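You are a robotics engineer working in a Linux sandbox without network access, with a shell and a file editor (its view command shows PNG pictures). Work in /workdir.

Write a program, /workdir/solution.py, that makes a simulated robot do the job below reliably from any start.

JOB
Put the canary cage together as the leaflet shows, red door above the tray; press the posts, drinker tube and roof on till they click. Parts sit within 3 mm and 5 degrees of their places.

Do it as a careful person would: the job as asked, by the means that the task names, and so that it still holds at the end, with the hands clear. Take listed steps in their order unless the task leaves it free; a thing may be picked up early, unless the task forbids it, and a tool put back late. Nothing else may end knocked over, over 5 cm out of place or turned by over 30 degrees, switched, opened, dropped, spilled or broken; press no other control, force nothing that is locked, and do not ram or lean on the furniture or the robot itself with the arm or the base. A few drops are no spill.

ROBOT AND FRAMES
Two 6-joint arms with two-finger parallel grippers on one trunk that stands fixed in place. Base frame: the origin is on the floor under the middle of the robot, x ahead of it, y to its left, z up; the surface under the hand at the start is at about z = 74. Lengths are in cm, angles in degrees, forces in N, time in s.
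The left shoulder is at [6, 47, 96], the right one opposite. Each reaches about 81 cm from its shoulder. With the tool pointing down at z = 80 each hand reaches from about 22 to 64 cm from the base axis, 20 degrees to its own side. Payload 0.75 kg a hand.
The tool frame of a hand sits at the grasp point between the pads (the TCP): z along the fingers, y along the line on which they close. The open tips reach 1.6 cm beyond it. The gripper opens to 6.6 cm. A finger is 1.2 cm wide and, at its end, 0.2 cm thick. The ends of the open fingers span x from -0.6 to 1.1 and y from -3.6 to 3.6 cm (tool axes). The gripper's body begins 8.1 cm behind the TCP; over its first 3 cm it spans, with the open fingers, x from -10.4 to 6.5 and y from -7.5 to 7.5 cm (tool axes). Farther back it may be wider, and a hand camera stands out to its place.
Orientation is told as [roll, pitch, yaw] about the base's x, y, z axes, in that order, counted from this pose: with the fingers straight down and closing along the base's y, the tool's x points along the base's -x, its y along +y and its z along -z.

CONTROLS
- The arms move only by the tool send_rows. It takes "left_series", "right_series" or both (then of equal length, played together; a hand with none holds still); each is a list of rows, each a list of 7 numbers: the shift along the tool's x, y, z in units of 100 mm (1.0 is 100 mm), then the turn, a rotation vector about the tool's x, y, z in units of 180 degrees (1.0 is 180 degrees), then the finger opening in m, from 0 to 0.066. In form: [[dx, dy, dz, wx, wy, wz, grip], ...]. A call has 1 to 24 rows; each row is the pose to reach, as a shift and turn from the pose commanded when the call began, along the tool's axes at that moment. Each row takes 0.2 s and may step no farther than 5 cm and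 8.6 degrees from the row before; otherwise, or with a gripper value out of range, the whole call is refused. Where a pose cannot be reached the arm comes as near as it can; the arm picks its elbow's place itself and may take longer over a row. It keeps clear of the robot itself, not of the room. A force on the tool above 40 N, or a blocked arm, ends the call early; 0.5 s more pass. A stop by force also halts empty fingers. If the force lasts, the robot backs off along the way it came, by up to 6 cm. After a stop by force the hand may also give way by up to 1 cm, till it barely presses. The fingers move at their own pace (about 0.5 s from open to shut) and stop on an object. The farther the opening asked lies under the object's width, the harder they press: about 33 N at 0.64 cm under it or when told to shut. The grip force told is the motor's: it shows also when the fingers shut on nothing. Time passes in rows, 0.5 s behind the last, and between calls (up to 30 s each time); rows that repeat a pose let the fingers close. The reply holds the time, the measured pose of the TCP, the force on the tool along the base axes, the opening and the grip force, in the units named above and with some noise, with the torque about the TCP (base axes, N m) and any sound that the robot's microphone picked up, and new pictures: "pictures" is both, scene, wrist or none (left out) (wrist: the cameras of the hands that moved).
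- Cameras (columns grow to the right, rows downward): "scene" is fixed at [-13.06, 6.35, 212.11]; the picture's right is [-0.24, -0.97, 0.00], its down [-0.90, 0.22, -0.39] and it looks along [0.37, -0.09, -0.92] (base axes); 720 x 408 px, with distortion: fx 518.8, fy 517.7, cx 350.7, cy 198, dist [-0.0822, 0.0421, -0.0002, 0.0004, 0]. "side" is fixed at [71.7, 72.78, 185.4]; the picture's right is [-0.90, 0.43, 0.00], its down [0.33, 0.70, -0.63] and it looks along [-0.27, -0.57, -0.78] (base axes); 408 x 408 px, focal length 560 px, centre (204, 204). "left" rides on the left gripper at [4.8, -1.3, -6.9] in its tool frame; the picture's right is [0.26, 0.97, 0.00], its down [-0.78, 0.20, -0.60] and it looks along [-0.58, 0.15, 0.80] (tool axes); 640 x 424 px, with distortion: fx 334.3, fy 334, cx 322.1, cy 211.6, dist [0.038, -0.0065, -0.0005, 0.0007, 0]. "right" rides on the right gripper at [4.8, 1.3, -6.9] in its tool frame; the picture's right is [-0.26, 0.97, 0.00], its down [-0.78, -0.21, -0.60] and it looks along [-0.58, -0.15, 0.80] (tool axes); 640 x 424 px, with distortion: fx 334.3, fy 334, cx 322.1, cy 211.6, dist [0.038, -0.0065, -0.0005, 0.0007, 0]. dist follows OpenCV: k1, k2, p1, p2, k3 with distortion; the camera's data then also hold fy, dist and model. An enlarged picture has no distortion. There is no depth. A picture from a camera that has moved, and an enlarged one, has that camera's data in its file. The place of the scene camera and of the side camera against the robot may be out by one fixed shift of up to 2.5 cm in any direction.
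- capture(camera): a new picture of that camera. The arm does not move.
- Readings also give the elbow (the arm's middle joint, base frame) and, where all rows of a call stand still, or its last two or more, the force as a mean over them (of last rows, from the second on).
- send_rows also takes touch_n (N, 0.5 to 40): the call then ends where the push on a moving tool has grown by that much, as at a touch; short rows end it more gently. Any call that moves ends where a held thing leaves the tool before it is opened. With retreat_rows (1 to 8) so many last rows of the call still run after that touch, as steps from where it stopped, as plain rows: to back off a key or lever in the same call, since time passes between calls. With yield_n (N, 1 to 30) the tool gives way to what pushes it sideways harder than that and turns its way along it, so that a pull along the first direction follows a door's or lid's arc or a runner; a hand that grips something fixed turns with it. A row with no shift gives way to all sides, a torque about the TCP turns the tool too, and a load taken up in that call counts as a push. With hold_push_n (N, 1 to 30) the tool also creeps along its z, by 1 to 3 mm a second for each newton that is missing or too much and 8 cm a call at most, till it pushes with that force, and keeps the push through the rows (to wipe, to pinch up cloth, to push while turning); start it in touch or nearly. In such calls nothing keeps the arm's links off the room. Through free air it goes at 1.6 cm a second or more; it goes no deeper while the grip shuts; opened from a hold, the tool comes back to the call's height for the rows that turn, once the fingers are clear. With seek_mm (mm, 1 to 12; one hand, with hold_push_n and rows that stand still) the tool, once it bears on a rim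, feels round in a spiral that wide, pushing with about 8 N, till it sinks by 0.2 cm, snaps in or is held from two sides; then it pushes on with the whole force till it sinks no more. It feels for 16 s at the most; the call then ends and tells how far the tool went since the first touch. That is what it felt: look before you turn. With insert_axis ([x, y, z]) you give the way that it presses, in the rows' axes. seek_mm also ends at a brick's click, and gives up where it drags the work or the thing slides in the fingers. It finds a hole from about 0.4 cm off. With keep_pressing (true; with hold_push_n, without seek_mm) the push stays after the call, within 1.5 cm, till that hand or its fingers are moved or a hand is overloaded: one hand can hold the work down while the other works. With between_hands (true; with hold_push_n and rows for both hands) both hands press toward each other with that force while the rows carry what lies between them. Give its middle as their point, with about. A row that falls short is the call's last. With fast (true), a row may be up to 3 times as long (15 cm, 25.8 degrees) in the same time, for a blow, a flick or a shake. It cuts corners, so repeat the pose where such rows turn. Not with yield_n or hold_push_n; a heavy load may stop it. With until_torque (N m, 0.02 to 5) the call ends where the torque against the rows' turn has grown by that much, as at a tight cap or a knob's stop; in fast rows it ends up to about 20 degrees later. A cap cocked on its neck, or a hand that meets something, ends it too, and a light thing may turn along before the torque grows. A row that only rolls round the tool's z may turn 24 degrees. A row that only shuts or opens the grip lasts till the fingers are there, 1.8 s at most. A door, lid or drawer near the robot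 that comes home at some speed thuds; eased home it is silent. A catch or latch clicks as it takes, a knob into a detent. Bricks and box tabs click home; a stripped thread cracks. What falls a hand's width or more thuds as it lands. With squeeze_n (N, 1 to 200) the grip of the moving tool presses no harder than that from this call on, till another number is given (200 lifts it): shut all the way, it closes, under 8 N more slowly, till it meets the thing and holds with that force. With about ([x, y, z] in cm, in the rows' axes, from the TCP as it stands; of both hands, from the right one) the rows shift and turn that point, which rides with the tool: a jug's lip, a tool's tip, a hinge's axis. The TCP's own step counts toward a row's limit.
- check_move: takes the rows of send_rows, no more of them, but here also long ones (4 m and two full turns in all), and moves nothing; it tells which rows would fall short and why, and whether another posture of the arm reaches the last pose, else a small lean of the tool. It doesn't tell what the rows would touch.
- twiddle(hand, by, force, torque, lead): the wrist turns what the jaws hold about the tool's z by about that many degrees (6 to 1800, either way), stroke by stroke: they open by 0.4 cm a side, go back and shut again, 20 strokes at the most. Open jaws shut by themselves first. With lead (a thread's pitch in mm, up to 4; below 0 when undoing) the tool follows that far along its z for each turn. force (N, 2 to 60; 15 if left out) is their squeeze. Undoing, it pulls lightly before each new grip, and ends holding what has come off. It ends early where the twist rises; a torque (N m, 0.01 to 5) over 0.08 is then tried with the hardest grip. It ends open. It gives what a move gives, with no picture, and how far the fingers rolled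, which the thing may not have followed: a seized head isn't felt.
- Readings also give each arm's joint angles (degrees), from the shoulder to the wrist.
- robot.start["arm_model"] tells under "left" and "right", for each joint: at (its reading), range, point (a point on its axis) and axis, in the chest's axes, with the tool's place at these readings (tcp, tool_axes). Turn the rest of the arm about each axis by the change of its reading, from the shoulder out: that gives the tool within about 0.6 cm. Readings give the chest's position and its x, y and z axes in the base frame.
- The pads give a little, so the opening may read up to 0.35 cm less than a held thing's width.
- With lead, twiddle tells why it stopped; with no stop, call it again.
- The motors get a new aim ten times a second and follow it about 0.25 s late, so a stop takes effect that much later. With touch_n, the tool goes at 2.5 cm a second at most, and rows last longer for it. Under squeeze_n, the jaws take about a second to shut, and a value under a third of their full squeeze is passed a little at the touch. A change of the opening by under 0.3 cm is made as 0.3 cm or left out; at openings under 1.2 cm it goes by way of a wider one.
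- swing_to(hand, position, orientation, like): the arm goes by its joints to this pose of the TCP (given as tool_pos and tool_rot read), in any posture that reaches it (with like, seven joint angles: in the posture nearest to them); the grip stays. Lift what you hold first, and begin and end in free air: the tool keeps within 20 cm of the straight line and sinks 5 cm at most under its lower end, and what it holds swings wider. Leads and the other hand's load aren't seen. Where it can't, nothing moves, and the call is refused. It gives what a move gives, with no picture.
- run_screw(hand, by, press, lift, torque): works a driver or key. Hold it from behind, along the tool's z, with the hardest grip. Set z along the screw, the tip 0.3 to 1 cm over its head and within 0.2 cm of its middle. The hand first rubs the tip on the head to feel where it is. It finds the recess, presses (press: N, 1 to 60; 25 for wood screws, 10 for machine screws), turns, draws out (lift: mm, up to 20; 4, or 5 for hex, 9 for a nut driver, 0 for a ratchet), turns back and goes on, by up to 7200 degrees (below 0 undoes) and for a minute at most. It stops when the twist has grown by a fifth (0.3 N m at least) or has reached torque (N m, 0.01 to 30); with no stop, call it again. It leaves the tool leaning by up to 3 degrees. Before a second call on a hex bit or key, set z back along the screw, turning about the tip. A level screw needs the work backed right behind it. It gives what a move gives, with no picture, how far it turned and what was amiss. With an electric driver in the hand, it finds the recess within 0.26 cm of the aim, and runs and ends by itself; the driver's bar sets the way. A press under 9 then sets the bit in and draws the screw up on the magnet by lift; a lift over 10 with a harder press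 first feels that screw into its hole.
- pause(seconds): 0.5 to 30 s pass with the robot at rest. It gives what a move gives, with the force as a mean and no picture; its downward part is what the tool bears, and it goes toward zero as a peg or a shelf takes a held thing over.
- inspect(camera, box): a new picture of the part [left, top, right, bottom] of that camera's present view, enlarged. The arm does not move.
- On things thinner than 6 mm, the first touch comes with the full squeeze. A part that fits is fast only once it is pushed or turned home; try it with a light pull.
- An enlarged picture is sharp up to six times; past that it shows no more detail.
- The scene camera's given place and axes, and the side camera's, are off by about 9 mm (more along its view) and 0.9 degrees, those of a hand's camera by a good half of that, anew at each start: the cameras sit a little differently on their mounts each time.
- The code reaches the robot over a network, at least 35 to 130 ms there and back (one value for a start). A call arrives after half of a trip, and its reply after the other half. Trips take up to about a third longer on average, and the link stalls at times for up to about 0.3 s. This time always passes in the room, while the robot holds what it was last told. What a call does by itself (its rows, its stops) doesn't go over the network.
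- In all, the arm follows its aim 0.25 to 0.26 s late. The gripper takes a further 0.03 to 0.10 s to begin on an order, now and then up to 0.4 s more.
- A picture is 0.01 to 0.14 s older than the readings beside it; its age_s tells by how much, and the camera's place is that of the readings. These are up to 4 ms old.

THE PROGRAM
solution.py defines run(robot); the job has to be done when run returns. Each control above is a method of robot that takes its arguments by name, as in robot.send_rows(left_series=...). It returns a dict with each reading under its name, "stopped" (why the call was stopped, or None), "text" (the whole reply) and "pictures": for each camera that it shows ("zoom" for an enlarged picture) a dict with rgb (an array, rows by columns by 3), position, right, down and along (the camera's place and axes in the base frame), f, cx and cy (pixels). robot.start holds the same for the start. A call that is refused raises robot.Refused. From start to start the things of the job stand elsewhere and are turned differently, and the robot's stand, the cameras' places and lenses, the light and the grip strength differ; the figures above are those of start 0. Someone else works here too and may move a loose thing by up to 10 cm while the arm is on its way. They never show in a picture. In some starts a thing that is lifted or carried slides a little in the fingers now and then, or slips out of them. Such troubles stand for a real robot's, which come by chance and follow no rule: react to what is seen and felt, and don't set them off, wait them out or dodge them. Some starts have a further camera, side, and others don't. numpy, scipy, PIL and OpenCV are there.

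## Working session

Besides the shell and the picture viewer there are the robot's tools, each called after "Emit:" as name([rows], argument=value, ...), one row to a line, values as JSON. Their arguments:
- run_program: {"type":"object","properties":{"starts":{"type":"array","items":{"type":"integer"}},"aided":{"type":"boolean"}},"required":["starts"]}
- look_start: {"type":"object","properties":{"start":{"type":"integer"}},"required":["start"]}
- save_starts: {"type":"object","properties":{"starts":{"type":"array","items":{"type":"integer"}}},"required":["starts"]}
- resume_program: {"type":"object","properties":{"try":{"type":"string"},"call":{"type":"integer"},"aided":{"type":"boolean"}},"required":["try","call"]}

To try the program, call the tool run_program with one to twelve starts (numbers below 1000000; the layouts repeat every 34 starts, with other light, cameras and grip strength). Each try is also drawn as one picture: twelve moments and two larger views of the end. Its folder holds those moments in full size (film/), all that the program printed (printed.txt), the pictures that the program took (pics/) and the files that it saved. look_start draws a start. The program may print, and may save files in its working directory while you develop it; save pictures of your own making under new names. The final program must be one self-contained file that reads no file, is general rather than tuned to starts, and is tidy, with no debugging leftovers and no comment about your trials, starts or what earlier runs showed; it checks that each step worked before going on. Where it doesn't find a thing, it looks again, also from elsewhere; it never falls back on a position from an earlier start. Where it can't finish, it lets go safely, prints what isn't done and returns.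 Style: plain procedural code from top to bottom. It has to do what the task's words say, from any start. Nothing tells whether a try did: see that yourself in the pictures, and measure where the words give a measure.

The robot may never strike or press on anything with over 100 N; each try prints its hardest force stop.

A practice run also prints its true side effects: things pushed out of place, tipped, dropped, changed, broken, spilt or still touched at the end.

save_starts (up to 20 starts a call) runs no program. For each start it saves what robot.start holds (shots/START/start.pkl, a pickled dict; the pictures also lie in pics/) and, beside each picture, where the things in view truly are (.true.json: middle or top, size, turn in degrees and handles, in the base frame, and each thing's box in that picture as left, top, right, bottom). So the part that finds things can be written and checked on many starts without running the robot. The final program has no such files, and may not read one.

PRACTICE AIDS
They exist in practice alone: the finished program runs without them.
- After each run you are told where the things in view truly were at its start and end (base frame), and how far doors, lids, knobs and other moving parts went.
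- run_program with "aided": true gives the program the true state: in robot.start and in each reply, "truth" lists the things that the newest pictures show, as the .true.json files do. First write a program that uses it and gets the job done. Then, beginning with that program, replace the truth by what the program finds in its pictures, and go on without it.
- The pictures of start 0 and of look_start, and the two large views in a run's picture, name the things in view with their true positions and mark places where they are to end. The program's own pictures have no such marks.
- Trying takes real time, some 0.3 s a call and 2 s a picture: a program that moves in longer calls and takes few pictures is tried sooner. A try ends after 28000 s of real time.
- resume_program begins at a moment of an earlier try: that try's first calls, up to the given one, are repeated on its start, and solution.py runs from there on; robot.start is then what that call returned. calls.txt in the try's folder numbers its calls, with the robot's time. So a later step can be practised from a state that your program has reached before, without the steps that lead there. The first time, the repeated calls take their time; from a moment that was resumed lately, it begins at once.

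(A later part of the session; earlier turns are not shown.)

```bash
cd /workdir/dev; cat src/a_geom.py src/b_shapes.py src/c_vision.py
```

```text
import itertools
from functools import lru_cache
from types import SimpleNamespace

import cv2
import numpy as np
from numpy.linalg import inv, norm
from scipy.spatial import ConvexHull, cKDTree
from scipy.spatial.transform import Rotation

cv2.setNumThreads(1)

TABLE = 74.0
HANDS = ("left", "right")
OTHER = {"left": "right", "right": "left"}

state = SimpleNamespace()
arms = {}
things = {}


class Trouble(Exception):
    """A step could not be done this way."""


class Astray(Trouble):
    """A thing, which is named, does not show where it should be."""

    def __str__(self):
        return f"the {self.args[0]} is not where it was"


# ---------------------------------------------------------------- poses (cm, degrees)

def frame(rot=None, pos=(0, 0, 0)):
    pose = np.eye(4)
    if rot is not None:
        pose[:3, :3] = rot
    pose[:3, 3] = pos
    return pose


def shift(x=0.0, y=0.0, z=0.0):
    return frame(None, (x, y, z))


def turn(axis, degrees):
    c, s = np.cos(np.radians(degrees)), np.sin(np.radians(degrees))
    i, j = {"x": (1, 2), "y": (2, 0), "z": (0, 1)}[axis]
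    pose = np.eye(4)
    pose[i, i], pose[i, j], pose[j, i], pose[j, j] = c, -s, s, c
    return pose


def twist(vector):
    """Pose from a shift (cm) and a rotation vector (radians)."""
    return frame(cv2.Rodrigues(np.array(vector[3:], float))[0], vector[:3])


def untwist(pose):
    return np.r_[pose[:3, 3], Rotation.from_matrix(pose[:3, :3]).as_rotvec()]


def apply(pose, points):
    return np.asarray(points, float) @ pose[:3, :3].T + pose[:3, 3]


def skew(v):
    return np.array([[0, -v[2], v[1]], [v[2], 0, -v[0]], [-v[1], v[0], 0.0]])


def adjoint(pose):
    """Maps a small motion in the axes of pose to the same motion in its parent's axes."""
    matrix = np.zeros((6, 6))
    matrix[:3, :3] = matrix[3:, 3:] = pose[:3, :3]
    matrix[:3, 3:] = skew(pose[:3, 3]) @ pose[:3, :3]
    return matrix


def gap(a, b):
    """Distance (cm) and angle (degrees) between two poses."""
    cosine = (np.sum(a[:3, :3] * b[:3, :3]) - 1) / 2
    return norm(a[:3, 3] - b[:3, 3]), np.degrees(np.arccos(np.clip(cosine, -1, 1)))


def blend(a, b, part):
    return a @ twist(untwist(inv(a) @ b) * part)


def spread(cm, degrees, axes=np.eye(4)):
    """Covariance of a pose in its own axes, from standard errors along and about the given axes."""
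    carry = adjoint(axes)
    return carry @ np.diag(np.r_[np.ones(3) * cm, np.radians(np.ones(3) * degrees)] ** 2) @ carry.T


def yaw_of(pose):
    return np.degrees(np.arctan2(pose[1, 0], pose[0, 0]))


def wrap(degrees, period=360):
    return (degrees + period / 2) % period - period / 2


DOWN = turn("y", 180)


# ---------------------------------------------------------------- shapes made of convex solids

GREEN, WHITE, YELLOW, BLUE, PALE, WOOD, BLACK, RED, PINE, WIRE = range(10)


def solid(points, colour):
    points = np.array(points, float)
    planes = ConvexHull(points).equations
    alike = np.abs(planes[:, None] - planes).max(2) < 1e-6
    return {"points": points, "planes": planes[~np.tril(alike, -1).any(1)], "colour": colour}


def box(xs, ys, zs, colour):
    return solid(list(itertools.product(xs, ys, zs)), colour)


def taper(levels, colour):
    """Solid through rectangles, each (z, xs, ys)."""
    return solid([(x, y, z) for z, xs, ys in levels for x in xs for y in ys], colour)


def rod(rings, colour, pose=np.eye(4), sides=16, aspect=1.0):
    """Round solid about the z axis of pose, through rings of (z, radius)."""
    angles = np.arange(sides) * 2 * np.pi / sides
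    points = [(r * np.cos(a), aspect * r * np.sin(a), z) for z, r in rings for a in angles]
    return solid(apply(pose, points), colour)


def moved(solids, pose):
    return [solid(apply(pose, s["points"]), s["colour"]) for s in solids]


def mirrored(solids, axis=0):
    """The solids and their mirror images along an axis."""
    return solids + moved(solids, np.diag(np.where(np.arange(4) == axis, -1.0, 1.0)))


def join(solids):
    return {"solids": solids, "planes": np.vstack([s["planes"] for s in solids]),
            "first": np.cumsum([0] + [len(s["planes"]) for s in solids[:-1]]),
            "colours": np.array([s["colour"] for s in solids]), "corners": np.vstack([s["points"] for s in solids])}


def outside(shape, points):
    """How far each point lies outside each solid of the shape (a little less than that off a corner)."""
    return np.maximum.reduceat(shape["planes"][:, :3] @ points.T + shape["planes"][:, 3:], shape["first"])


def edge_points(solids, step):
    """Points along the solids' edges, each with the edge's direction, its two faces' normals and its colour."""
    rows = []
    for s in solids:
        on = np.abs(s["points"] @ s["planes"][:, :3].T + s["planes"][:, 3]) < 1e-6
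        a, b = np.nonzero(np.triu(on.T.astype(int) @ on.astype(int), 1) >= 2)
        na, nb = s["planes"][a, :3], s["planes"][b, :3]
        along = np.cross(na, nb)
        along /= norm(along, axis=1)[:, None]
        for k, ends in enumerate(s["points"][both] for both in (on[:, a] & on[:, b]).T):
            p, q = ends[np.argmin(ends @ along[k])], ends[np.argmax(ends @ along[k])]
            count = int(norm(q - p) / step) + 1
            rest = np.r_[along[k], na[k], nb[k], s["colour"], norm(q - p) / count]
            rows.append(np.c_[p + np.outer(np.arange(0.5, count) / count, q - p), np.tile(rest, (count, 1))])
    return np.vstack(rows)


def surface_points(solids, step=1.0):
    """Corners, and points spread over the edges and faces of solids."""
    points = [s["points"] for s in solids] + [edge_points(solids, step)[:, :3]]
    for s in solids:
        spans = [np.arange(low + step / 2, high, step) for low, high in zip(s["points"].min(0), s["points"].max(0))]
        grid = np.stack(np.meshgrid(*spans), -1).reshape(-1, 3)
        height = grid @ s["planes"][:, :3].T + s["planes"][:, 3]
        on_face = grid - height.max(1)[:, None] * s["planes"][height.argmax(1), :3]
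        points.append(on_face[(height.max(1) < 0) & (height.max(1) > -step)])
    points = np.vstack(points)
    return points[np.unique(np.round(points / step * 2), axis=0, return_index=True)[1]]


def make_shape(solids, step=0.25, unseen=()):
    """Joins solids, and lays points along those of their edges that can show in a picture.

    Unseen solids stand for wires and the like: they are in the way of a hand, but not of a look."""
    shape, rows = join(solids), edge_points(solids, step)
    point, along, na, nb = rows[:, 0:3], rows[:, 3:6], rows[:, 6:9], rows[:, 9:12]
    probes = (np.cross(along, na) - 0.1 * na, np.cross(nb, along) - 0.1 * nb, na + nb)
    alike = shape["colours"][:, None] == rows[:, 12]
    buried = np.sum([((outside(shape, point + 0.01 * probe) < 0) & alike).any(0) for probe in probes], axis=0)
    keep = buried % 2 == 0
    shape.update(point=point[keep], along=along[keep], na=na[keep], nb=nb[keep], colour=rows[keep, 12].astype(int),
                 length=rows[keep, 13], hollow=buried[keep] == 2, cloud=surface_points([*solids, *unseen], 1.5),
                 fine=surface_points([*solids, *unseen], 0.5), whole=join([*solids, *unseen]), unseen=list(unseen))
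    return shape


def combine(shape, part, pose):
    """A shape with a part fixed to it at a pose. From now on the part's wires hide what lies behind them."""
    whole = join(shape["solids"] + moved(part["solids"] + part["unseen"], pose))
    for keys, carry in ((("point", "cloud", "fine"), pose), (("along", "na", "nb"), frame(pose[:3, :3]))):
        whole.update({key: np.vstack([shape[key], apply(carry, part[key])]) for key in keys})
    whole.update({key: np.r_[shape[key], part[key]] for key in ("colour", "length", "hollow")})
    return {**whole, "whole": whole, "unseen": []}


def middle_of(shape):
    return (shape["corners"].min(0) + shape["corners"].max(0)) / 2


def radius_of(shape):
    return norm(shape["corners"] - middle_of(shape), axis=1).max()


def cast(shape, origin, rays):
    """Where (as a multiple of each ray) the rays first meet the shape, and the colour there."""
    height = (shape["planes"][:, :3] @ origin + shape["planes"][:, 3]).astype("f4")
    slope = shape["planes"][:, :3].astype("f4") @ rays.T.astype("f4")
    slope[slope == 0] = 1e-12
    reach = -height[:, None] / slope
    enter = np.maximum.reduceat(np.where(slope < 0, reach, np.float32(0)), shape["first"])
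    leave = np.minimum.reduceat(np.where(slope > 0, reach, np.float32(1e6)), shape["first"])
    enter[(enter >= leave) | (enter == 0)] = np.inf
    nearest = enter.argmin(0)
    reach = enter[nearest, np.arange(len(rays))]
    return reach, np.where(np.isfinite(reach), shape["colours"][nearest], -1)


# ---------------------------------------------------------------- the parts, each upright in its own frame
# The cage's frame is the base's: at the middle of its underside, x along it, the tray slot towards -y.

def base_shape():
    ends = [box((8.42, 11.4), (-7.4, 7.4), (0.3, 2.6), GREEN), box((9, 9.48), (-7.4, 7.4), (2.6, 4.6), GREEN),
            box((10.52, 11.4), (-7.4, 7.4), (2.6, 4.6), GREEN)]
    ends += [box((9.48, 10.52), ys, (2.6, 4.6), GREEN) for ys in ((-7.4, -6.52), (-5.48, 5.48), (6.52, 7.4))]
    return make_shape([box((-11.4, 11.4), (-7.4, 7.4), (0.03, 0.3), GREEN), box((-9, 9), (5.2, 7.4), (0.3, 4.6), GREEN),
                       box((-9, 9), (-7.4, -5.2), (2.1, 4.6), GREEN), *mirrored(ends)])


def grille_shape():
    rim = mirrored([box((8.3, 8.9), (-5.1, 5.1), (0, 0.4), WHITE)]) + mirrored([box((-8.9, 8.9), (4.6, 5.1), (0, 0.4), WHITE)], 1)
    return make_shape([box((-0.6, 0.6), (-5.1, 5.1), (0, 0.4), WHITE), box((-0.28, 0.28), (-1.58, 1.58), (0.4, 2.2), WHITE), *rim],
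                      unseen=[box((-8.3, 8.3), (-4.6, 4.6), (0.1, 0.3), WHITE)])


def tray_shape():
    nose = solid([(x, 6.8, z) for x in (-8.3, 8.3) for z in (0, 1.5)] + [(x, 7.4, z) for x in (-8.05, 8.05) for z in (0.15, 1.35)], WHITE)
    return make_shape([box((-8.3, 8.3), (-5, 6.8), (0, 0.2), WHITE), box((-9, 9), (-5.4, -5), (0, 2), WHITE), nose,
                       box((-1.2, 1.2), (-7.4, -5.4), (0.3, 1.7), WHITE), box((-8.3, 8.3), (-5, -4.8), (0, 1.5), WHITE),
                       *mirrored([box((8, 8.3), (-5, 6.8), (0, 1.5), WHITE)])])


def post_solids():
    """The post's frame lies at the top of its peg."""
    rib = taper([(z, (gap, 0.9), (gap, 0.9)) for z, gap in ((0, 0.25), (13.6, 0.25), (14.1, 0.4))], GREEN)
    return [box((-0.4, 0.4), (-0.4, 0.4), (0, 14.1), GREEN), rod([(14.1, 0.35), (15.05, 0.35), (15.2, 0.2)], GREEN, sides=12),
            *mirrored(mirrored([rib]), 1)]


def post_shape():
    peg = taper([(z, (-half, half), (-half, half)) for z, half in ((0, 0.5), (-1.45, 0.5), (-1.7, 0.33))], GREEN)
    return make_shape([*post_solids(), peg], 0.2)


def panel_frame(half):
    wedge = taper([(0, (0.25 - half, half - 0.25), (-0.06, 0.06)), (0.4, (-half, half), (-0.2, 0.2)), (1, (-half, half), (-0.2, 0.2))], WHITE)
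    return [wedge, box((-half, half), (-0.2, 0.2), (12.7, 13.9), WHITE), *mirrored([box((half - 0.8, half), (-0.2, 0.2), (1, 12.7), WHITE)])]


def window(left, right, sill, top):
    return [box(xs, (-0.2, 0.2), zs, WHITE) for xs, zs in (
        ((left - 0.3, right + 0.3), (sill - 0.8, sill)), ((left - 0.3, right + 0.3), (top, top + 0.3)),
        ((left - 0.3, left), (sill, top)), ((right, right + 0.3), (sill, top)))]


def wires(half, left=0.0, right=0.0, sill=5.0, top=5.0):
    spans = [((-half, left), (1, 12.7)), ((right, half), (1, 12.7)), ((-half, half), (1, sill)), ((-half, half), (top, 12.7))]
    return [box(xs, (-0.08, 0.08), zs, WIRE) for xs, zs in spans]


def cradles():
    cheek = taper([(z, (inner, 0.95), (-0.1, 1.2)) for z, inner in ((6.4, 0.65), (7.5, 0.65), (7.9, 0.87))], GREEN)
    return mirrored(moved([box((-0.95, 0.95), (-0.1, 1.2), (6, 6.4), GREEN), *mirrored([cheek])], shift(4.5)))


def clip_panel_shape():
    clip = [box((-2, 2), (-0.2, 1.7), (4.4, 4.7), YELLOW), box((-2, 2), (-0.2, 0.2), (4.7, 7), YELLOW),
            box((-2, 2), (1.4, 1.7), (4.7, 7), YELLOW), *mirrored([box((1.7, 2), (0.2, 1.4), (4.7, 7), YELLOW)])]
    return make_shape([*panel_frame(9.5), *cradles(), *clip], unseen=wires(8.7))


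def door_panel_shape():
    door = [box((-0.7, 0.7), (-0.4, 0), (8.9, 9.9), RED), box((-2.75, 2.75), (-0.25, -0.1), (9.7, 9.85), RED),
            *mirrored([box((2.6, 2.75), (-0.25, -0.1), (1.2, 9.7), RED)])]
    return make_shape([*panel_frame(9.5), *cradles(), *door, *window(6.18, 8.18, 4.5, 8.2)], unseen=wires(8.7, 6.18, 8.18, 4.5, 8.2))


def end_panel_shape():
    return make_shape([*panel_frame(5.5), *window(-1.9, 1.9, 5, 9.2)], unseen=wires(4.7, -1.9, 1.9, 5, 9.2))


def perch_solid():
    return rod([(-5.65, 0.5), (-5.55, 0.6), (5.55, 0.6), (5.65, 0.5)], WOOD, turn("x", 90))


def cuttlebone_shape():
    rings = [(0, 0.82, 0.26), (0.4, 1.18, 0.36), (1.1, 1.45, 0.45), (2.2, 1.58, 0.5)]
    angles = np.arange(12) * np.pi / 6
    return make_shape([solid([(wide * np.cos(a), thick * np.sin(a), s * (3.5 - z))
                              for z, wide, thick in rings for a in angles for s in (-1, 1)], WHITE)], 0.15)


def foot_shape():
    hook = taper([(z, (-0.7, 0.7), (inner, 2.4)) for z, inner in ((2.4, 2.1), (1.9, 2.1), (1.6, 2.25))], BLUE)
    trough = [box((-0.7, 0.7), (1.6, 3.8), (2.4, 2.65), BLUE), box((-0.7, 0.7), (1.6, 1.84), (2.4, 3.4), BLUE),
              box((-0.7, 0.7), (3.56, 3.8), (2.4, 3.4), BLUE), *mirrored([box((0.46, 0.7), (1.6, 3.8), (2.4, 3.4), BLUE)])]
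    return make_shape([rod([(0, 1.5), (3.4, 1.5)], BLUE, sides=24), rod([(3.4, 1.05), (4.05, 1.05), (4.2, 0.9)], BLUE, sides=20),
                       box((-0.8, 0.8), (1, 1.6), (0, 3.4), BLUE), hook, *trough], 0.12)


def feeder_shape():
    hook = taper([(z, (-1.6, 1.6), (inner, 2)) for z, inner in ((3.7, 1.7), (3.2, 1.7), (2.9, 1.85))], YELLOW)
    return make_shape([box((-2.2, 2.2), (-2, 1.2), (0, 0.3), YELLOW), box((-2.2, 2.2), (-2, -1.75), (0, 4), YELLOW),
                       box((-2.2, 2.2), (0.95, 1.2), (0, 4), YELLOW), *mirrored([box((1.95, 2.2), (-2, 1.2), (0, 4), YELLOW)]),
                       box((-1.6, 1.6), (1.2, 2), (3.7, 4), YELLOW), hook], 0.15)


def roof_shape():
    rim = mirrored([box((9.2, 11.2), (-7.2, 7.2), (0, 0.6), GREEN)]) + mirrored([box((-11.2, 11.2), (5.4, 7.2), (0, 0.6), GREEN)], 1)
    dome = taper([(z, (-9.3, 9.3), (-half, half)) for z, half in ((0.6, 5.6), (2, 4.9), (3.2, 3.3), (3.9, 0.8))], WHITE)
    return make_shape([*rim, box((-3.12, 3.12), (-0.63, 0.63), (5.62, 6.86), GREEN),
                       *mirrored([box((2.42, 2.98), (-0.35, 0.35), (3.9, 5.62), GREEN)])], unseen=[dome])


def perch_rack_solids():
    bar = [box((-3, 3), (3.6, 4.4), (0.6, 1.2), WOOD), box((-1.15, 1.15), (3.6, 4.4), (1.2, 1.8), WOOD),
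           *mirrored([box((2.45, 3), (3.6, 4.4), (1.2, 1.8), WOOD)])]
    holder = [box((-1.4, 1.4), ys, (0.6, 2.8), WOOD) for ys in ((-12.2, -11.7), (-8.3, -7.8))]
    return [box((-3, 3), (-12.5, 7), (0, 0.6), WOOD), *mirrored(bar, 1), *holder,
            *mirrored([box((0.6, 1.4), (-12.2, -7.8), (0.6, 2.8), WOOD)])]


def panel_rack_shape():
    blocks = [box((-13.05, 13.05), ys, (0.6, 2.5), WOOD) for ys in ((0.26, 4.6), (5.1, 7.25))]
    return make_shape([box((-13.05, 13.05), (-7.25, 7.25), (0, 0.6), WOOD), *mirrored(blocks, 1)], 0.4)


def post_rack_shape():
    return make_shape([box((-2.2, 2.2), (-10, 10), (0, 2.3), WOOD)], 0.4)


def tube_shape():
    return make_shape([rod([(0, 1.39), (5.65, 1.39), (6.12, 1.1)], PALE, sides=24)], 0.15)


SHAPES = {"base": base_shape(), "grille": grille_shape(), "tray": tray_shape(), "post": post_shape(),
          "clip panel": clip_panel_shape(), "door panel": door_panel_shape(), "end panel": end_panel_shape(),
          "perch": make_shape([perch_solid()], 0.15), "cuttlebone": cuttlebone_shape(), "foot": foot_shape(),
          "feeder": feeder_shape(), "tube": tube_shape(), "roof": roof_shape(), "post rack": post_rack_shape(),
          "panel rack": panel_rack_shape(), "perch rack": make_shape(perch_rack_solids())}

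RACKED = {
    "post rack": {f"post {k + 1}": shift(0, 5 * k - 7.5, 2.3) for k in range(4)},
    "panel rack": {"end panel 1": shift(-7.2, -4.85, 0.6) @ turn("x", 2), "end panel 2": shift(7.2, -4.85, 0.6) @ turn("x", 2),
                   "door panel": shift(0, 0, 0.6) @ turn("x", -1.8),
                   "clip panel": shift(0, 4.85, 0.6) @ turn("z", 180) @ turn("x", -3)},
    "perch rack": {"perch 1": shift(-1.8, 0, 1.8), "perch 2": shift(1.8, 0, 1.8)}}


def kind_of(name):
    return name.rstrip(" 1234")

# ---------------------------------------------------------------- pictures

def ramp(value, low, high):
    return np.clip((value - low) / (high - low), 0, 1)


def told_pose(shot):
    axes = np.array([shot["right"], shot["down"], shot["along"]]).T
    return frame(Rotation.from_matrix(axes).as_matrix(), shot["position"])


def lens_of(shot):
    return {"f": np.array([shot["f"], shot.get("fy", shot["f"])]), "c": np.array([shot["cx"], shot["cy"]]) - 0.5,
            "dist": np.array(shot.get("dist", np.zeros(5)), float), "size": np.array(shot["rgb"].shape[1::-1])}


def prepare(shot):
    """A picture with its lens, and a map for each colour of the parts."""
    rgb = cv2.GaussianBlur(shot["rgb"].astype("f4"), (0, 0), 0.7)
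    logs = np.log(rgb + 6)
    red, blue, light = logs[..., 0] - logs[..., 1], logs[..., 2] - logs[..., 1], rgb.max(2)
    tints = np.zeros((9,) + light.shape, "f4")
    tints[GREEN] = ramp(red, -0.12, -0.4) * ramp(blue, 0.1, -0.05)
    tints[WHITE] = ramp(blue, -0.45, -0.25) * ramp(np.abs(red), 0.3, 0.18) * ramp(light, 45, 80)
    tints[YELLOW] = np.maximum(ramp(blue + 2.2 * red, -0.15, -0.45) * ramp(red, 0.36, 0.26), ramp(blue + 3.3 * red, -0.1, -0.4))
    tints[YELLOW] *= ramp(red, -0.15, 0)
    tints[BLUE] = ramp(blue - red, 0.25, 0.6) * ramp(blue, 0, 0.15)
    tints[PALE] = np.maximum(ramp(blue - red, 0, 0.2) * ramp(blue, -0.12, 0) * ramp(light, 45, 80), 0.55 * tints[WHITE])
    tints[WOOD] = ramp(red, 0.06, 0.14) * ramp(blue, -0.2, -0.35) * ramp(light, 45, 80)
    tints[BLACK] = ramp(light, 75, 45) * ramp(rgb.max(2) - rgb.min(2), 28, 16)
    tints[RED] = ramp(red, 0.6, 0.85)
    paler = 0.15 * logs[..., 1] - red
    sums = [cv2.GaussianBlur(part[::4, ::4], (0, 0), 10) for part in (tints[WOOD] * paler, tints[WOOD])]
    tints[PINE] = tints[WOOD] * ramp(paler - cv2.resize(sums[0] / (sums[1] + 1e-6), light.shape[::-1]), 0.02, 0.06)
    return {"rgb": rgb, "tints": tints, **lens_of(shot)}


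def project(pic, points):
    """Pixels of points that are given in the camera's axes."""
    depth = np.maximum(points[..., 2], 1e-3)
    x, y = np.clip(points[..., 0] / depth, -1.6, 1.6), np.clip(points[..., 1] / depth, -1.6, 1.6)
    k1, k2, p1, p2, _ = pic["dist"]
    r = x * x + y * y
    grow = 1 + k1 * r + k2 * r * r
    bent = x * grow + 2 * p1 * x * y + p2 * (r + 2 * x * x), y * grow + p1 * (r + 2 * y * y) + 2 * p2 * x * y
    return np.stack(bent, -1) * pic["f"] + pic["c"]


def rays_of(pic, pixels):
    matrix = np.array([[pic["f"][0], 0, pic["c"][0]], [0, pic["f"][1], pic["c"][1]], [0, 0, 1]])
    flat = cv2.undistortPoints(np.array(pixels, float).reshape(-1, 1, 2), matrix, pic["dist"]).reshape(-1, 2)
    return np.c_[flat, np.ones(len(flat))]


def sample(image, pixels):
    pixels = pixels.astype("f4")
    return cv2.remap(image, pixels[..., 0], pixels[..., 1], cv2.INTER_LINEAR, borderMode=cv2.BORDER_REPLICATE)


def first_hit(bodies, rays):
    """Nearest meeting of a camera's rays with bodies, each a shape and its pose in the camera's axes."""
    reach, colour = np.full(len(rays), np.inf), np.full(len(rays), -1)
    for shape, pose in bodies:
        local = rays @ pose[:3, :3]
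        origin = -pose[:3, 3] @ pose[:3, :3]
        with np.errstate(divide="ignore", invalid="ignore"):
            ends = (np.array([shape["corners"].min(0), shape["corners"].max(0)])[:, None] - origin) / local
        near = np.nonzero(np.maximum(ends.min(0).max(1), 0) <= ends.max(0).min(1))[0]
        if len(near):
            r, c = cast(shape, origin, local[near])
            closer = r < reach[near]
            reach[near[closer]], colour[near[closer]] = r[closer], c[closer]
    return reach, colour


def edge_marks(pic, shape, pose, others=(), most=450):
    """The shape's edge points that the camera sees, with the colour expected on either side of each."""
    point = apply(pose, shape["point"])
    facing_a = np.sum(shape["na"] @ pose[:3, :3].T * point, 1) < 0
    facing_b = np.sum(shape["nb"] @ pose[:3, :3].T * point, 1) < 0
    sharp = np.sum(shape["na"] * shape["nb"], 1) < 0.8
    pixel = project(pic, point)
    shown = (facing_a != facing_b) | (sharp & (facing_a | shape["hollow"]))
    shown &= (point[:, 2] > 1) & (pixel > 4).all(1) & (pixel < pic["size"] - 5).all(1)
    index = np.nonzero(shown)[0]
    run = project(pic, point[index] + 0.01 * shape["along"][index] @ pose[:3, :3].T) - pixel[index]
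    length = norm(run, axis=1) * 100 * shape["length"][index] + 1e-9
    spacing = max(2.5, length.sum() / (2 * most))
    take = np.diff(np.floor(np.r_[0, np.cumsum(length)] / spacing)) > 0
    index, run = index[take], run[take]
    normal = np.c_[-run[:, 1], run[:, 0]] / (norm(run, axis=1)[:, None] + 1e-12)
    point, count = point[index], len(index)
    aside = np.c_[normal * 2 / pic["f"], np.zeros(count)] * point[:, 2:]
    rays = np.vstack([point, point - aside, point + aside])
    reach, colour = first_hit([(shape, pose), *others], rays)
    reach, colour = reach.reshape(3, count), colour.reshape(3, count)
    own = shape["colour"][index]
    slack = 1 - 0.03 / point[:, 2]
    clear = (reach[0] > slack) & (reach[1:] > 1 - np.where(colour[1:] == own, 1.3, 0.6) / point[:, 2]).all(0) & (colour[1:] == own).any(0)
    clear &= ~((colour[1:] == BLACK).any(0) & (own != BLACK))
    return {"index": index[clear], "point": shape["point"][index[clear]], "normal": normal[clear],
            "own": own[clear], "same": (colour[1:] == own).T[clear], "spacing": spacing}


def slopes(pic, pose, marks):
    """Pixels of the marks, and how far each moves across its edge for a small motion of the shape."""
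    point = apply(pose, marks["point"])
    x, y, z = point.T
    nx, ny = (marks["normal"] * pic["f"]).T
    push = np.c_[nx / z, ny / z, -(nx * x + ny * y) / z ** 2] @ pose[:3, :3]
    return project(pic, point), np.c_[push, np.cross(marks["point"], push)]


def tint_at(pic, own, pixels):
    value = np.zeros(pixels.shape[:2], "f4")
    for colour in np.unique(own):
        value[own == colour] = sample(pic["tints"][colour], pixels[own == colour])
    return value


def edge_finds(pic, marks, pixel, span):
    """Along each mark's normal: where edges lie (pixels from the mark) and how well each suits it."""
    steps = np.arange(-span - 3, span + 4.0)
    line = pixel[:, None] + steps[:, None] * marks["normal"][:, None]
    tangent = (marks["normal"][:, ::-1] * [1, -1])[:, None]
    rgb = sum(sample(pic["rgb"], line + k * tangent) for k in (-1.5, 0, 1.5)) / 3
    tint = tint_at(pic, marks["own"], line)
    change = norm(rgb[:, 2:] - rgb[:, :-2], axis=2)
    before, here, after = change[:, 1:-3], change[:, 2:-2], change[:, 3:-1]
    contrast = here / (norm(rgb[:, 3:-3], axis=2) + 40)
    suit = contrast ** 2 / (contrast ** 2 + 0.045 ** 2) * ((here >= before) & (here > after))
    for side, seen in enumerate(((tint[:, :-6] + tint[:, 1:-5]) / 2, (tint[:, 6:] + tint[:, 5:-1]) / 2)):
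        suit *= np.where(marks["same"][:, side:side + 1], np.minimum(0.02 + 1.4 * seen, 1), 1 - 0.8 * seen * (marks["own"] != WOOD)[:, None])
    nudge = 0.5 * (before - after) / np.minimum(before - 2 * here + after, -1e-6)
    return steps[3:-3] + np.clip(nudge, -0.5, 0.5), suit


def mark_weights(pic, pose, marks):
    """One over the variance of each mark's place in the picture. Neighbours err alike, so only so many count."""
    scale = pic["f"][0] / apply(pose, marks["point"])[:, 2]
    return min(0.25, 24 / len(scale)) / (0.5 ** 2 + (0.025 * scale) ** 2)


def refine(pic, shape, pose, prior, cov, others, spans=(7, 4, 3)):
    """Fits a shape's pose, in the camera's axes, to the edges in a picture.

    Gives the pose, the information that the picture holds on it, the share of its edges that were found, and their
    length in the picture."""
    weight = inv(cov)
    for span in spans:
        marks = edge_marks(pic, shape, pose, others)
        if len(marks["own"]) < 12:
            return pose, np.zeros((6, 6)), 0.0, 0.0
        pixel, slope = slopes(pic, pose, marks)
        where, suit = edge_finds(pic, marks, pixel, span)
        trust = mark_weights(pic, pose, marks)
        near = np.sqrt(1 + (0.03 * pic["f"][0] / apply(pose, marks["point"])[:, 2:]) ** 2)
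        off, move = untwist(inv(prior) @ pose), np.zeros(6)
        for width in np.geomspace(span / 2, max(0.7, span / 5), 8):
            miss = where - (slope @ move)[:, None]
            vote = suit * np.exp(-0.5 * (miss / np.maximum(width, 0.7 * near)) ** 2)
            vote /= vote.sum(1, keepdims=True) + 0.15
            info = (slope.T * trust * vote.sum(1)) @ slope
            move += np.linalg.solve(info + weight, slope.T @ (trust * (vote * miss).sum(1)) - weight @ (off + move))
        pose = pose @ twist(move)
    return pose, info, (suit * np.exp(-0.5 * (miss / near) ** 2)).max(1).mean(), marks["spacing"] * len(suit)


def blurred_tint(pic, colour, level):
    """A colour's map, blurred over 2 ** (level / 2) pixels."""
    maps = pic.setdefault("blurred", {})
    if (colour, level) not in maps:
        maps[colour, level] = cv2.GaussianBlur(pic["tints"][PINE if colour == WOOD else colour], (0, 0), 2 ** (level / 2))
    return maps[colour, level]


def scatter_search(pic, shape, pose, cov, others, count=2):
    """Draws poses from a covariance and narrows them down to those whose outline lies on its colour's rim.

    Gives a few such poses, each with a score."""
    marks = edge_marks(pic, shape, pose, others, most=140)
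    rim = marks["same"][:, 0] != marks["same"][:, 1]
    if rim.sum() < 8:
        return []
    root = np.linalg.cholesky(cov)
    point, own = marks["point"][rim], marks["own"][rim]
    inward = (marks["normal"][rim] * np.where(marks["same"][rim, :1], -1, 1))[:, None]
    pixel = project(pic, apply(pose, point))
    flow = np.stack([project(pic, apply(pose @ twist(0.01 * step), point)) - pixel for step in root.T], 1) * 100
    reach = np.sqrt(np.mean(np.sum(flow ** 2, (1, 2))))
    draws, size = np.vstack([np.zeros(6), 1.4 * state.random.normal(size=(700, 6))]), 1.0
    while True:
        level = int(np.clip(2 * np.log2(0.22 * size * reach + 1e-9), 0, 7))
        spots, depth, score = pixel[:, None] + draws @ flow, 1.2 * 2 ** (level / 2) * inward, 0
        for colour in np.unique(own):
            tint, mine = blurred_tint(pic, colour, level), own == colour
            score += (sample(tint, (spots + depth)[mine]) - sample(tint, (spots - depth)[mine])).sum(0) / len(own)
        order = np.argsort(-score * np.exp(-0.008 * np.sum(draws ** 2, 1)))
        best = []
        for k in order[:150]:
            if all(norm((draws[k] - draws[j]) @ flow, axis=1).mean() > max(2.5, 0.15 * size * reach) for j in best):
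                best.append(k)
            if len(best) == 8:
                break
        if size * reach < 3:
            return [(score[k], pose @ twist(root @ draws[k])) for k in best[:count]]
        size *= 0.55
        draws = np.vstack([draws[best], np.repeat(draws[best], 45, 0) + size * state.random.normal(size=(45 * len(best), 6))])
```

```bash
cd /workdir/dev; cat src/d_arm.py src/e_belief.py src/f_motion.py
```

```text
# ---------------------------------------------------------------- the arms

SHOULDER = {"left": np.array([6, 47, 96.0]), "right": np.array([6, -47, 96.0])}
DECK, DECK_EDGE = 83.2, 17.6
DECK_SHAPE = join([box((-20, DECK_EDGE), (-62, 62), (DECK - 2.5, DECK), BLACK)])
LOWEST = np.array([-170, -98, 24, -168, 12, -168])
HIGHEST = np.array([170, 66, 172, 168, 120, 168])
LIMB = join([box((-3, 3), (-3, 3), (0, 33), BLACK)])
LIMB["cloud"] = surface_points(LIMB["solids"], 2.0)
FINGER = [(1.6, 0.6, 0.22), (-2.5, 1.8, 1.5), (-5, 2.95, 2.15), (-5.8, 2.95, 2.15), (-7.7, 2.3, 2.15)]
BODY = [box((-2.4, 2.7), (-7.5, 7.5), (-10.3, -7.7), BLACK), box((2.7, 6.6), (-2.5, 2.5), (-9.7, -7.1), BLACK),
        box((-11.8, -2.4), (-2.3, 2.3), (-14.3, -9.4), BLACK), box((-3.3, 3.3), (-3.3, 3.3), (-23, -10.3), BLACK)]
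BERTH = np.array([0, 0, 0.1, 0.1, 0.3, 0.3, 0.3, 0.3])


@lru_cache(maxsize=None)
def hand_shape(width):
    """The hand in its tool's axes: two finger tips, two finger roots, and the body."""
    fingers = [taper([(z, (0.14 - half, 0.14 + half), (s * width / 2, s * (width / 2 + thick))) for z, half, thick in levels], BLACK)
               for levels in (FINGER[:2], FINGER[1:]) for s in (-1, 1)]
    shape = join(fingers + BODY)
    shape["cloud"] = surface_points(shape["solids"], 2.0)
    shape["fine"] = np.vstack([shape["cloud"], surface_points(fingers[:2], 0.7)])
    return shape


def link_poses(hand, q):
    """Poses of the six links; each joint turns about the z or y axis of its link."""
    waist = shift(*SHOULDER[hand]) @ turn("z", q[0])
    upper = waist @ turn("y", q[1])
    elbow = upper @ shift(6, 0, 30) @ turn("y", q[2])
    fore = elbow @ shift(z=30) @ turn("z", q[3])
    wrist = fore @ turn("y", q[4])
    return np.array([waist, upper, elbow, fore, wrist, wrist @ turn("z", q[5]) @ shift(z=20)])


def tool_at(hand, q):
    return link_poses(hand, q)[5]


def joint_twists(links):
    """The motion (a twist at the base frame's origin) that each joint gives per degree."""
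    axes = links[np.arange(6), :3, [2, 1, 1, 2, 1, 2]]
    return np.vstack([np.cross(links[:, :3, 3], axes).T, axes.T]) * np.radians(1)


def solve_joints(hand, pose):
    """Joint angles for one or many poses of the tool, with the elbow up and the wrist bent down; NaN out of reach."""
    x, y, z = np.moveaxis(pose[..., :3, 3] - 20 * pose[..., :3, 2] - SHOULDER[hand], -1, 0)
    upper, kink, reach = np.hypot(30, 6), np.arctan2(6, 30), np.sqrt(x * x + y * y + z * z)
    reach = np.where((reach > 5) & (reach < upper + 30), reach, np.nan)
    lean = np.arctan2(np.hypot(x, y), z) - np.arccos((upper ** 2 + reach ** 2 - 900) / (2 * upper * reach))
    bend, waist = np.arccos((reach ** 2 - upper ** 2 - 900) / (60 * upper)), np.arctan2(y, x)
    c, s, cw, sw = (f(angle)[..., None] for angle in (lean + bend, waist) for f in (np.cos, np.sin))
    ahead = cw * pose[..., 0, :3] + sw * pose[..., 1, :3]
    across, side, along = c * ahead - s * pose[..., 2, :3], cw * pose[..., 1, :3] - sw * pose[..., 0, :3], s * ahead + c * pose[..., 2, :3]
    return np.degrees(np.stack([waist, lean - kink, bend + kink, np.arctan2(side[..., 2], across[..., 2]),
                                np.arccos(np.clip(along[..., 2], -1, 1)), np.arctan2(along[..., 1], -along[..., 0])], -1))


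def strain(hand, q):
    """How awkward true joint angles are for work: 0 at ease, infinite where the arm can't stand so."""
    read = q - arms[hand]["offset"]
    slack = np.minimum(read - LOWEST, HIGHEST - read)
    cost = np.sum(np.maximum(1 - slack / [10, 10, 22, 20, 18, 20], 0) ** 2 * [1, 2, 4, 2, 3, 2], -1)
    return np.where((slack > 0).all(-1), cost, np.inf)


def joints_for(hand, pose):
    """True joint angles for a true pose of the tool, if the arm can work there."""
    q = solve_joints(hand, pose)
    return q if strain(hand, q) < np.inf else None


def joints_now(hand):
    arm = arms[hand]
    return arm["read"] + arm["offset"] + arm["flex"]


def arm_bodies(hand, q=None, width=None):
    """The arm's shapes with their poses: hand, forearm, upper arm."""
    links = link_poses(hand, joints_now(hand) if q is None else q)
    width = round(arms[hand]["width"] if width is None else width, 1)
    return [(hand_shape(max(width, 0.0)), links[5]), (LIMB, links[2]), (LIMB, links[1] @ turn("y", 11))]


# ---------------------------------------------------------------- what is known, and how well
# One Kalman filter holds the arms' joint errors, the cameras' mounts and every thing's pose. A pose is kept against
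# the thing's parent: the room (None), the hand that holds it, or the part that it sits on.

FLEX = np.array([0.2, 0.18, 0.2, 0.35, 0.35, 0.35])


def new_slot(cov):
    size = len(state.cov)
    state.cov = np.pad(state.cov, (0, 6))
    state.cov[size:, size:] = cov
    return slice(size, size + 6)


def add_thing(name, shape, parent, pose, cov):
    things[name] = {"shape": shape, "votes": 0, "slot": things[name]["slot"] if name in things else new_slot(cov)}
    put_thing(name, parent, pose, cov)


def put_thing(name, parent, pose, cov):
    """Starts anew with a thing, at this pose against its parent."""
    things[name].update(parent=parent, pose=pose)
    slot = things[name]["slot"]
    state.cov[slot], state.cov[:, slot] = 0, 0
    state.cov[slot, slot] = cov


def loosen(name, cm, degrees, axes=np.eye(4)):
    slot = things[name]["slot"]
    state.cov[slot, slot] += spread(cm, degrees, axes)


def pose_of(name):
    if name is None:
        return np.eye(4)
    if name in HANDS:
        return tool_at(name, joints_now(name))
    return pose_of(things[name]["parent"]) @ things[name]["pose"]


def family_of(name):
    """A thing, and all that sits on it."""
    return [name] + [kin for other, thing in things.items() if thing["parent"] == name for kin in family_of(other)]


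def slope_of(name):
    """How a hand or thing moves (as a twist at the base frame's origin) with the filter's unknowns."""
    if name is None:
        return np.zeros((6, len(state.cov)))
    if name in HANDS:
        slope = slope_of(None)
        twists = joint_twists(link_poses(name, joints_now(name)))
        slope[:, arms[name]["offset slot"]] = slope[:, arms[name]["flex slot"]] = twists
        return slope
    slope = slope_of(things[name]["parent"])
    slope[:, things[name]["slot"]] = adjoint(pose_of(name))
    return slope


def gain_of(slope, info, cov):
    """The filter's gain for a sight of slope @ unknowns that holds this information."""
    across = cov @ slope.T
    return across @ np.linalg.solve(np.eye(6) + info @ slope @ across, info)


def learn(slope, change, info):
    """Takes in that slope @ unknowns is best changed by change, after a sight with this information."""
    across = state.cov @ slope.T
    step = across @ np.linalg.solve(slope @ across + 1e-10 * np.eye(6), change)
    state.cov -= gain_of(slope, info, state.cov) @ across.T
    state.cov = (state.cov + state.cov.T) / 2
    for arm in arms.values():
        arm["offset"] += step[arm["offset slot"]]
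        arm["flex"] += step[arm["flex slot"]]
    for thing in things.values():
        thing["pose"] = thing["pose"] @ twist(step[thing["slot"]])


def read_tool(reply, hand):
    rot = Rotation.from_euler("xyz", reply[hand + "_tool_rot"], degrees=True).as_matrix()
    return frame(rot, reply[hand + "_tool_pos"]) @ DOWN


def note(reply):
    """Takes in a reply's readings. The passing part of a joint's error is forgotten as the arm moves."""
    for hand, arm in arms.items():
        if hand + "_tool_pos" not in reply:
            continue
        told = np.delete(reply[hand + "_joint angles"], 2) * np.where([1, 0, 0, 1, 0, 1], -1 if hand == "left" else 1, 1)
        read = solve_joints(hand, read_tool(reply, hand))
        if not np.abs(read - told).max() < 3:
            read = told
        keep = np.exp(-(np.abs(read - arm.get("read", read)).max() / 40) ** 1.4)
        slot = arm["flex slot"]
        state.cov[slot] *= keep
        state.cov[:, slot] *= keep
        state.cov[slot, slot] += np.diag(FLEX ** 2) * (1 - keep ** 2)
        arm.update(read=read, flex=arm["flex"] * keep, width=reply[hand + "_gripper_width"],
                   force=np.array(reply[hand + "_ft_force"], float))
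    state.heard += " ".join(line for line in reply.get("text", "").split("\n") if line.startswith("heard"))
    return reply


def begin(robot):
    arms.clear()
    things.clear()
    state.robot, state.cov, state.heard, state.lens = robot, np.zeros((0, 0)), "", {}
    state.random, state.clutter, state.seated = np.random.default_rng(1), np.zeros((0, 3)), {}
    SHAPES["base"] = base_shape()
    for hand in HANDS:
        arms[hand] = {"offset": np.zeros(6), "flex": np.zeros(6), "trim": np.zeros(6), "stick": np.zeros(6),
                      "offset slot": new_slot(np.diag([1.5, 0.8, 0.8, 2.5, 2.5, 2.5]) ** 2),
                      "flex slot": new_slot(np.diag(FLEX ** 2)), "aim": None, "grip": 6.6, "holds": None, "needs": []}
    note(robot.start)
    for camera in ("scene", *HANDS):
        shot = robot.start["pictures"][camera]
        state.lens[camera] = lens_of(shot)
        if camera == "scene":
            add_thing("scene camera", None, None, told_pose(shot), spread(1.2, 1.0))
        else:
            add_thing(camera + " camera", None, camera, inv(pose_of(camera)) @ told_pose(shot), spread(0.7, 0.6))


# ---------------------------------------------------------------- moving an arm

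SAG = np.array([0, 0.026, 0.022, 0.055, 0.03, 0])
STICK = np.array([0.28, 0.1, 0.35, 0.15, 0.15, 0.22])
GAINS = np.array([43, 265, 227, 78, 37, 10.4])


def lags(hand, read):
    """How far past their angles the joints are aimed to bear the arm's weight, and their dead bands (degrees)."""
    links = link_poses(hand, read)
    twists = np.degrees(joint_twists(links))
    lever = -(twists[:3] - skew(apply(links[5], (0, 0, -10))) @ twists[3:])[2]
    band = STICK + arms[hand]["stick"] + np.abs(lever) * [0, 0.012, 0, 0, 0, 0]
    return arms[hand]["trim"] - SAG * lever, np.maximum(band, 0.05)


def give_for(hand, force, point):
    """How far past their angles the joints are aimed (degrees) so that the hand pushes with a force (N) at a point."""
    twists = np.degrees(joint_twists(link_poses(hand, joints_now(hand))))
    return np.degrees(force @ (twists[:3] - skew(point) @ twists[3:]) / 100 / GAINS)


def has_lost(hand):
    """Whether the fingers have closed further than the part that they held lets them."""
    arm = arms[hand]
    return arm["holds"] is not None and arm["width"] < max(arm["span"] - 0.6, 0.35 * arm["span"])


def send(hand, poses, **options):
    """Sends the tool's aim through these poses. False if the arm was stopped or fell short."""
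    arm, poses, done = arms[hand], list(poses), True
    while poses:
        back, rows, last = inv(arm["aim"]), [], np.zeros(6)
        while poses and len(rows) < 24:
            row = untwist(back @ poses[0])
            over = max(norm(row[:3] - last[:3]) / 4.9, np.degrees(norm(row[3:] - last[3:])) / 8.4)
            if rows and (norm(row[3:]) > 2.6 or over > 1 and norm(row[3:]) > 1):
                break
            if over > 1:
                poses.insert(0, blend(arm["aim"], poses[0], 0.5))
                continue
            arm["aim"], last = poses.pop(0), row
            rows.append([*(row[:3] / 10).tolist(), *(row[3:] / np.pi).tolist(), arm["grip"] / 100])
        reply = note(state.robot.send_rows(**{hand + "_series": rows}, **options))
        if reply["stopped"] or "out of reach" in reply["text"]:
            log(hand, "stopped:", reply["text"].split("\n")[-2:])
            arm.update(aim=tool_at(hand, arm["read"]), adrift=True)
            if arm["holds"]:
                note(state.robot.pause(seconds=1))
            done, poses = False, []
        for side in filter(has_lost, HANDS):
            raise Trouble(f"the {kind_of(arms[side]['holds'])} has slipped out of the fingers")
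    return done


def take_aim(hand):
    """In free air, gives the arm an aim that is known, at about the place where it stands."""
    arm = arms[hand]
    aim = tool_at(hand, arm["read"] + lags(hand, arm["read"])[0])
    angles = Rotation.from_matrix((aim @ DOWN)[:3, :3]).as_euler("xyz", degrees=True)
    try:
        note(state.robot.swing_to(hand=hand, position=aim[:3, 3].tolist(), orientation=angles.tolist()))
        arm.update(aim=aim, adrift=False)
    except state.robot.Refused:
        arm.update(aim=tool_at(hand, arm["read"]) if arm["aim"] is None else arm["aim"], adrift=True)


def follow(hand, path, free=True, press=None, hold=0, **options):
    """Takes the joints through true angles, one set for each row, aiming past their sag and friction.

    Moves in free air teach the sag and the friction. With press, the aim also gives way for that force (N)."""
    arm = arms[hand]
    reads = [arm["read"]] + [q - arm["offset"] - arm["flex"] for q in path]
    way, aims = np.zeros(6), []
    for k in range(1, len(reads)):
        way = np.clip((reads[min(k + 1, len(path))] - reads[max(k - 2, 0)]) / 0.06, -1, 1)
        sag, band = lags(hand, reads[k])
        aims.append(reads[k] + sag + way * band + (0 if press is None else press * k / len(path)))
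    done = send(hand, [tool_at(hand, q) for q in aims + aims[-1:] * hold], **options)
    if done and free:
        sag, band = lags(hand, arm["read"])
        rest = aims[-1] - arm["read"] - sag
        slid = (arm["read"] - reads[0]) * way > 0.1
        miss = np.clip(rest - np.where(slid, way * band, np.clip(rest, -band, band)), -0.8, 0.8)
        arm["trim"] = np.clip(arm["trim"] + 0.45 * miss, -1.2, 1.2)
        arm["stick"] = np.clip(arm["stick"] + 0.1 * miss * way * slid, -0.15, 0.4)
    return done


def line_to(hand, goal, pace=1.5, start=None):
    """True joint angles along a straight line of the tool, pace cm apart. None if a part is out of reach."""
    start = pose_of(hand) if start is None else start
    length, angle = gap(start, goal)
    count = int(max(length / pace, angle / (2.5 * pace))) + 1
    path = solve_joints(hand, np.array([blend(start, goal, k / count) for k in range(count + 1)]))
    return list(path[1:]) if np.abs(np.diff(path, axis=0)).max() < 25 else None


def slide(hand, goal, pace=1.5, **options):
    path = line_to(hand, goal, pace)
    if path is None:
        raise Trouble(f"the {hand} arm can't follow the line")
    return follow(hand, path, **options)


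def settle(hand, goal, tolerance, points=((0, 0, 0),), axes=np.eye(3), tries=5):
    """Corrects the tool in free air till its points read close to where they lie at goal, along some axes."""
    for k in range(tries):
        miss = norm((apply(pose_of(hand), points) - apply(goal, points)) @ axes.T, axis=1).max()
        log("   settle", hand, "%.3f" % miss)
        if miss < tolerance * (1 + 0.15 * k):
            return
        slide(hand, goal, 1.0)


def set_grip(hand, width, rows=3, **options):
    arms[hand]["grip"] = float(np.clip(width, 0, 6.6))
    send(hand, [arms[hand]["aim"]] * rows, **options)


# ---------------------------------------------------------------- keeping clear

def holder_of(name):
    while name in things:
        name = things[name]["parent"]
    return name


def room_for(hand, without=(), alone=False):
    """Points on everything that is in an arm's way."""
    clouds = [apply(pose_of(name), thing["shape"]["cloud"]) for name, thing in things.items()
              if thing["shape"] and name not in without and (hand is None or holder_of(name) != hand)]
    clouds += [state.clutter, np.linspace((DECK_EDGE, -70, DECK), (DECK_EDGE, 70, DECK), 100)]
    if not alone:
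        clouds += [apply(pose, shape["cloud"]) for shape, pose in arm_bodies(OTHER[hand])] + arms[OTHER[hand]]["needs"]
    points = np.vstack(clouds)
    return {"points": points, "tree": cKDTree(points)}


def floor_gap(points):
    """How far points stay over the table, and over the robot's own deck."""
    over_deck = np.maximum(points[:, 0] - DECK_EDGE, points[:, 2] - DECK)
    return min(points[:, 2].min() - TABLE, over_deck.min())


def clearance(hand, q, room, width=None, load=None, fingers=True):
    """The least gap (cm, up to 4) between the arm at true angles q, or its load of points, and the room."""
    least, bodies = 4.0, arm_bodies(hand, q, width)
    for shape, pose in bodies:
        local = apply(inv(pose), room["points"])
        near = local[((local > shape["corners"].min(0) - 4) & (local < shape["corners"].max(0) + 4)).all(1)]
        first = 0 if fingers or shape is LIMB else len(shape["solids"]) - 1
        if len(near):
            least = min(least, outside(shape, near)[first:].min())
        least = min(least, floor_gap(apply(pose, shape["corners"][16 if first else 0:])))
    if load is not None:
        points = apply(bodies[0][1], load)
        least = min(least, floor_gap(points), room["tree"].query(points, distance_upper_bound=5)[0].min() - 0.4)
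    return least


def load_of(hand):
    """Points, in the tool's axes, on all that a hand carries."""
    clouds = [apply(inv(pose_of(hand)) @ pose_of(name), thing["shape"]["cloud"]) for name, thing in things.items()
              if thing["shape"] and holder_of(name) == hand]
    return np.vstack(clouds) if clouds else None


def sweep(hand, a, b):
    """How far (cm) the hand's farthest parts travel between two sets of joint angles, and how far it turns."""
    poses = [tool_at(hand, a + (b - a) * part) for part in np.linspace(0, 1, 7)]
    steps = np.array([gap(p, q) for p, q in zip(poses, poses[1:])]).max(0) * 6
    return steps[0], steps[1]


def leg_is_clear(hand, a, b, room, load, ends, margin):
    """Whether the arm keeps a margin from a to b; near the path's two ends it may be as close as it is there."""
    length, angle = sweep(hand, a, b)
    count = int((length + 0.25 * angle) / (0.8 + 0.7 * margin)) + 2
    for k in sorted(range(count + 1), key=lambda k: abs(k - count / 2)):
        q = a + (b - a) * k / count
        need = min([margin] + [room_there + 0.04 * margin * np.abs(q - end).max() for end, room_there in ends]) - 0.25
        if clearance(hand, q, room, load=load) < need:
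            return False
    return True


def raised(q, lift):
    return np.clip(q + lift * np.array([0, -1, 0.25, 0, 0.75, 0]), LOWEST, HIGHEST)


def ways_out(hand, end, clear):
    """Short paths from a posture into freer air, the simplest first: along a line of the tool, then lifting the arm."""
    tool = tool_at(hand, end)
    outs = [out for cm in (4, 9) for out in (tool @ shift(z=-cm), shift(z=cm) @ tool)] + [shift(3, 0, 3) @ tool]
    firsts = [[end]] + [[end, q] for q in (joints_for(hand, out) for out in outs) if q is not None and clear(end, q)]
    ways = list(enumerate(firsts))
    for k, way in enumerate(firsts[:1] + firsts[1:][-2:]):
        tops = [raised(way[-1], lift) for lift in (10, 22, 40)]
        tops += [raised(way[-1] + state.random.normal(size=6) * [15, 10, 15, 20, 20, 20], 20) for _ in range(3)]
        ways += [(2 + 2 * k + 1.5 * j, way + [q]) for j, q in enumerate(tops) if clear(way[-1], q)]
    return ways


def find_path(hand, goal, room):
    start, load = joints_now(hand), load_of(hand)
    ends = [(q, clearance(hand, q, room, load=load)) for q in (start, goal)]
    for margin in (2.5, 1.4, 0.7) if ends[1][1] > 0.1 else ():
        def clear(a, b):
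            return leg_is_clear(hand, a, b, room, load, ends, margin)

        if clear(start, goal):
            return [goal]
        pairs = itertools.product(ways_out(hand, start, clear), ways_out(hand, goal, clear))
        for (_, out), (_, back) in sorted(pairs, key=lambda pair: pair[0][0] + pair[1][0])[1:200]:
            if clear(out[-1], back[-1]):
                return out[1:] + back[::-1]
    return None


def run_path(hand, path):
    if arms[hand].get("adrift", True):
        take_aim(hand)
    rows, a = [], joints_now(hand)
    for b in path:
        length, angle = sweep(hand, a, b)
        count = int(max(length / 4.4, angle / 7.6)) + 1
        speeds = np.ones(count) if count < 3 else np.r_[0.5, np.ones(count - 1), 0.5]
        rows += [a + (b - a) * part for part in np.cumsum(speeds) / speeds.sum()]
        a = b
    if not follow(hand, rows):
        raise Trouble(f"the {hand} arm was stopped on its way")


def rest_angles(hand, inward=25):
    return np.array([-inward if hand == "left" else inward, -55, 125, 0, 95, 0.0])


def park(hand, inward=25):
    goal = rest_angles(hand, inward)
    if np.abs(joints_now(hand) - goal).max() > 8:
        path = find_path(hand, goal, room_for(hand))
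        run_path(hand, path or [raised(joints_now(hand), 25), goal])


def travel(hand, goal):
    """Takes the arm to true joint angles by a clear way; the other arm makes room if it has to."""
    path = find_path(hand, goal, room_for(hand))
    if path is None and arms[OTHER[hand]]["holds"] is None:
        park(OTHER[hand])
        path = find_path(hand, goal, room_for(hand))
    if path is None:
        raise Trouble(f"no clear way for the {hand} arm")
    run_path(hand, path)


def reserve(hand, poses):
    """Keeps the other arm out of the room that an arm and its load need at these poses of the tool."""
    other, load = OTHER[hand], load_of(hand)
    needs = [apply(pose, shape["cloud"]) for q in solve_joints(hand, np.array(poses)) if not np.isnan(q).any()
             for shape, pose in arm_bodies(hand, q)] + [apply(pose, load) for pose in poses if load is not None]
    if needs and arms[other]["holds"] is None and clearance(other, joints_now(other), {"points": np.vstack(needs)}) < 2.5:
        park(other)
    arms[hand]["needs"] = needs
```

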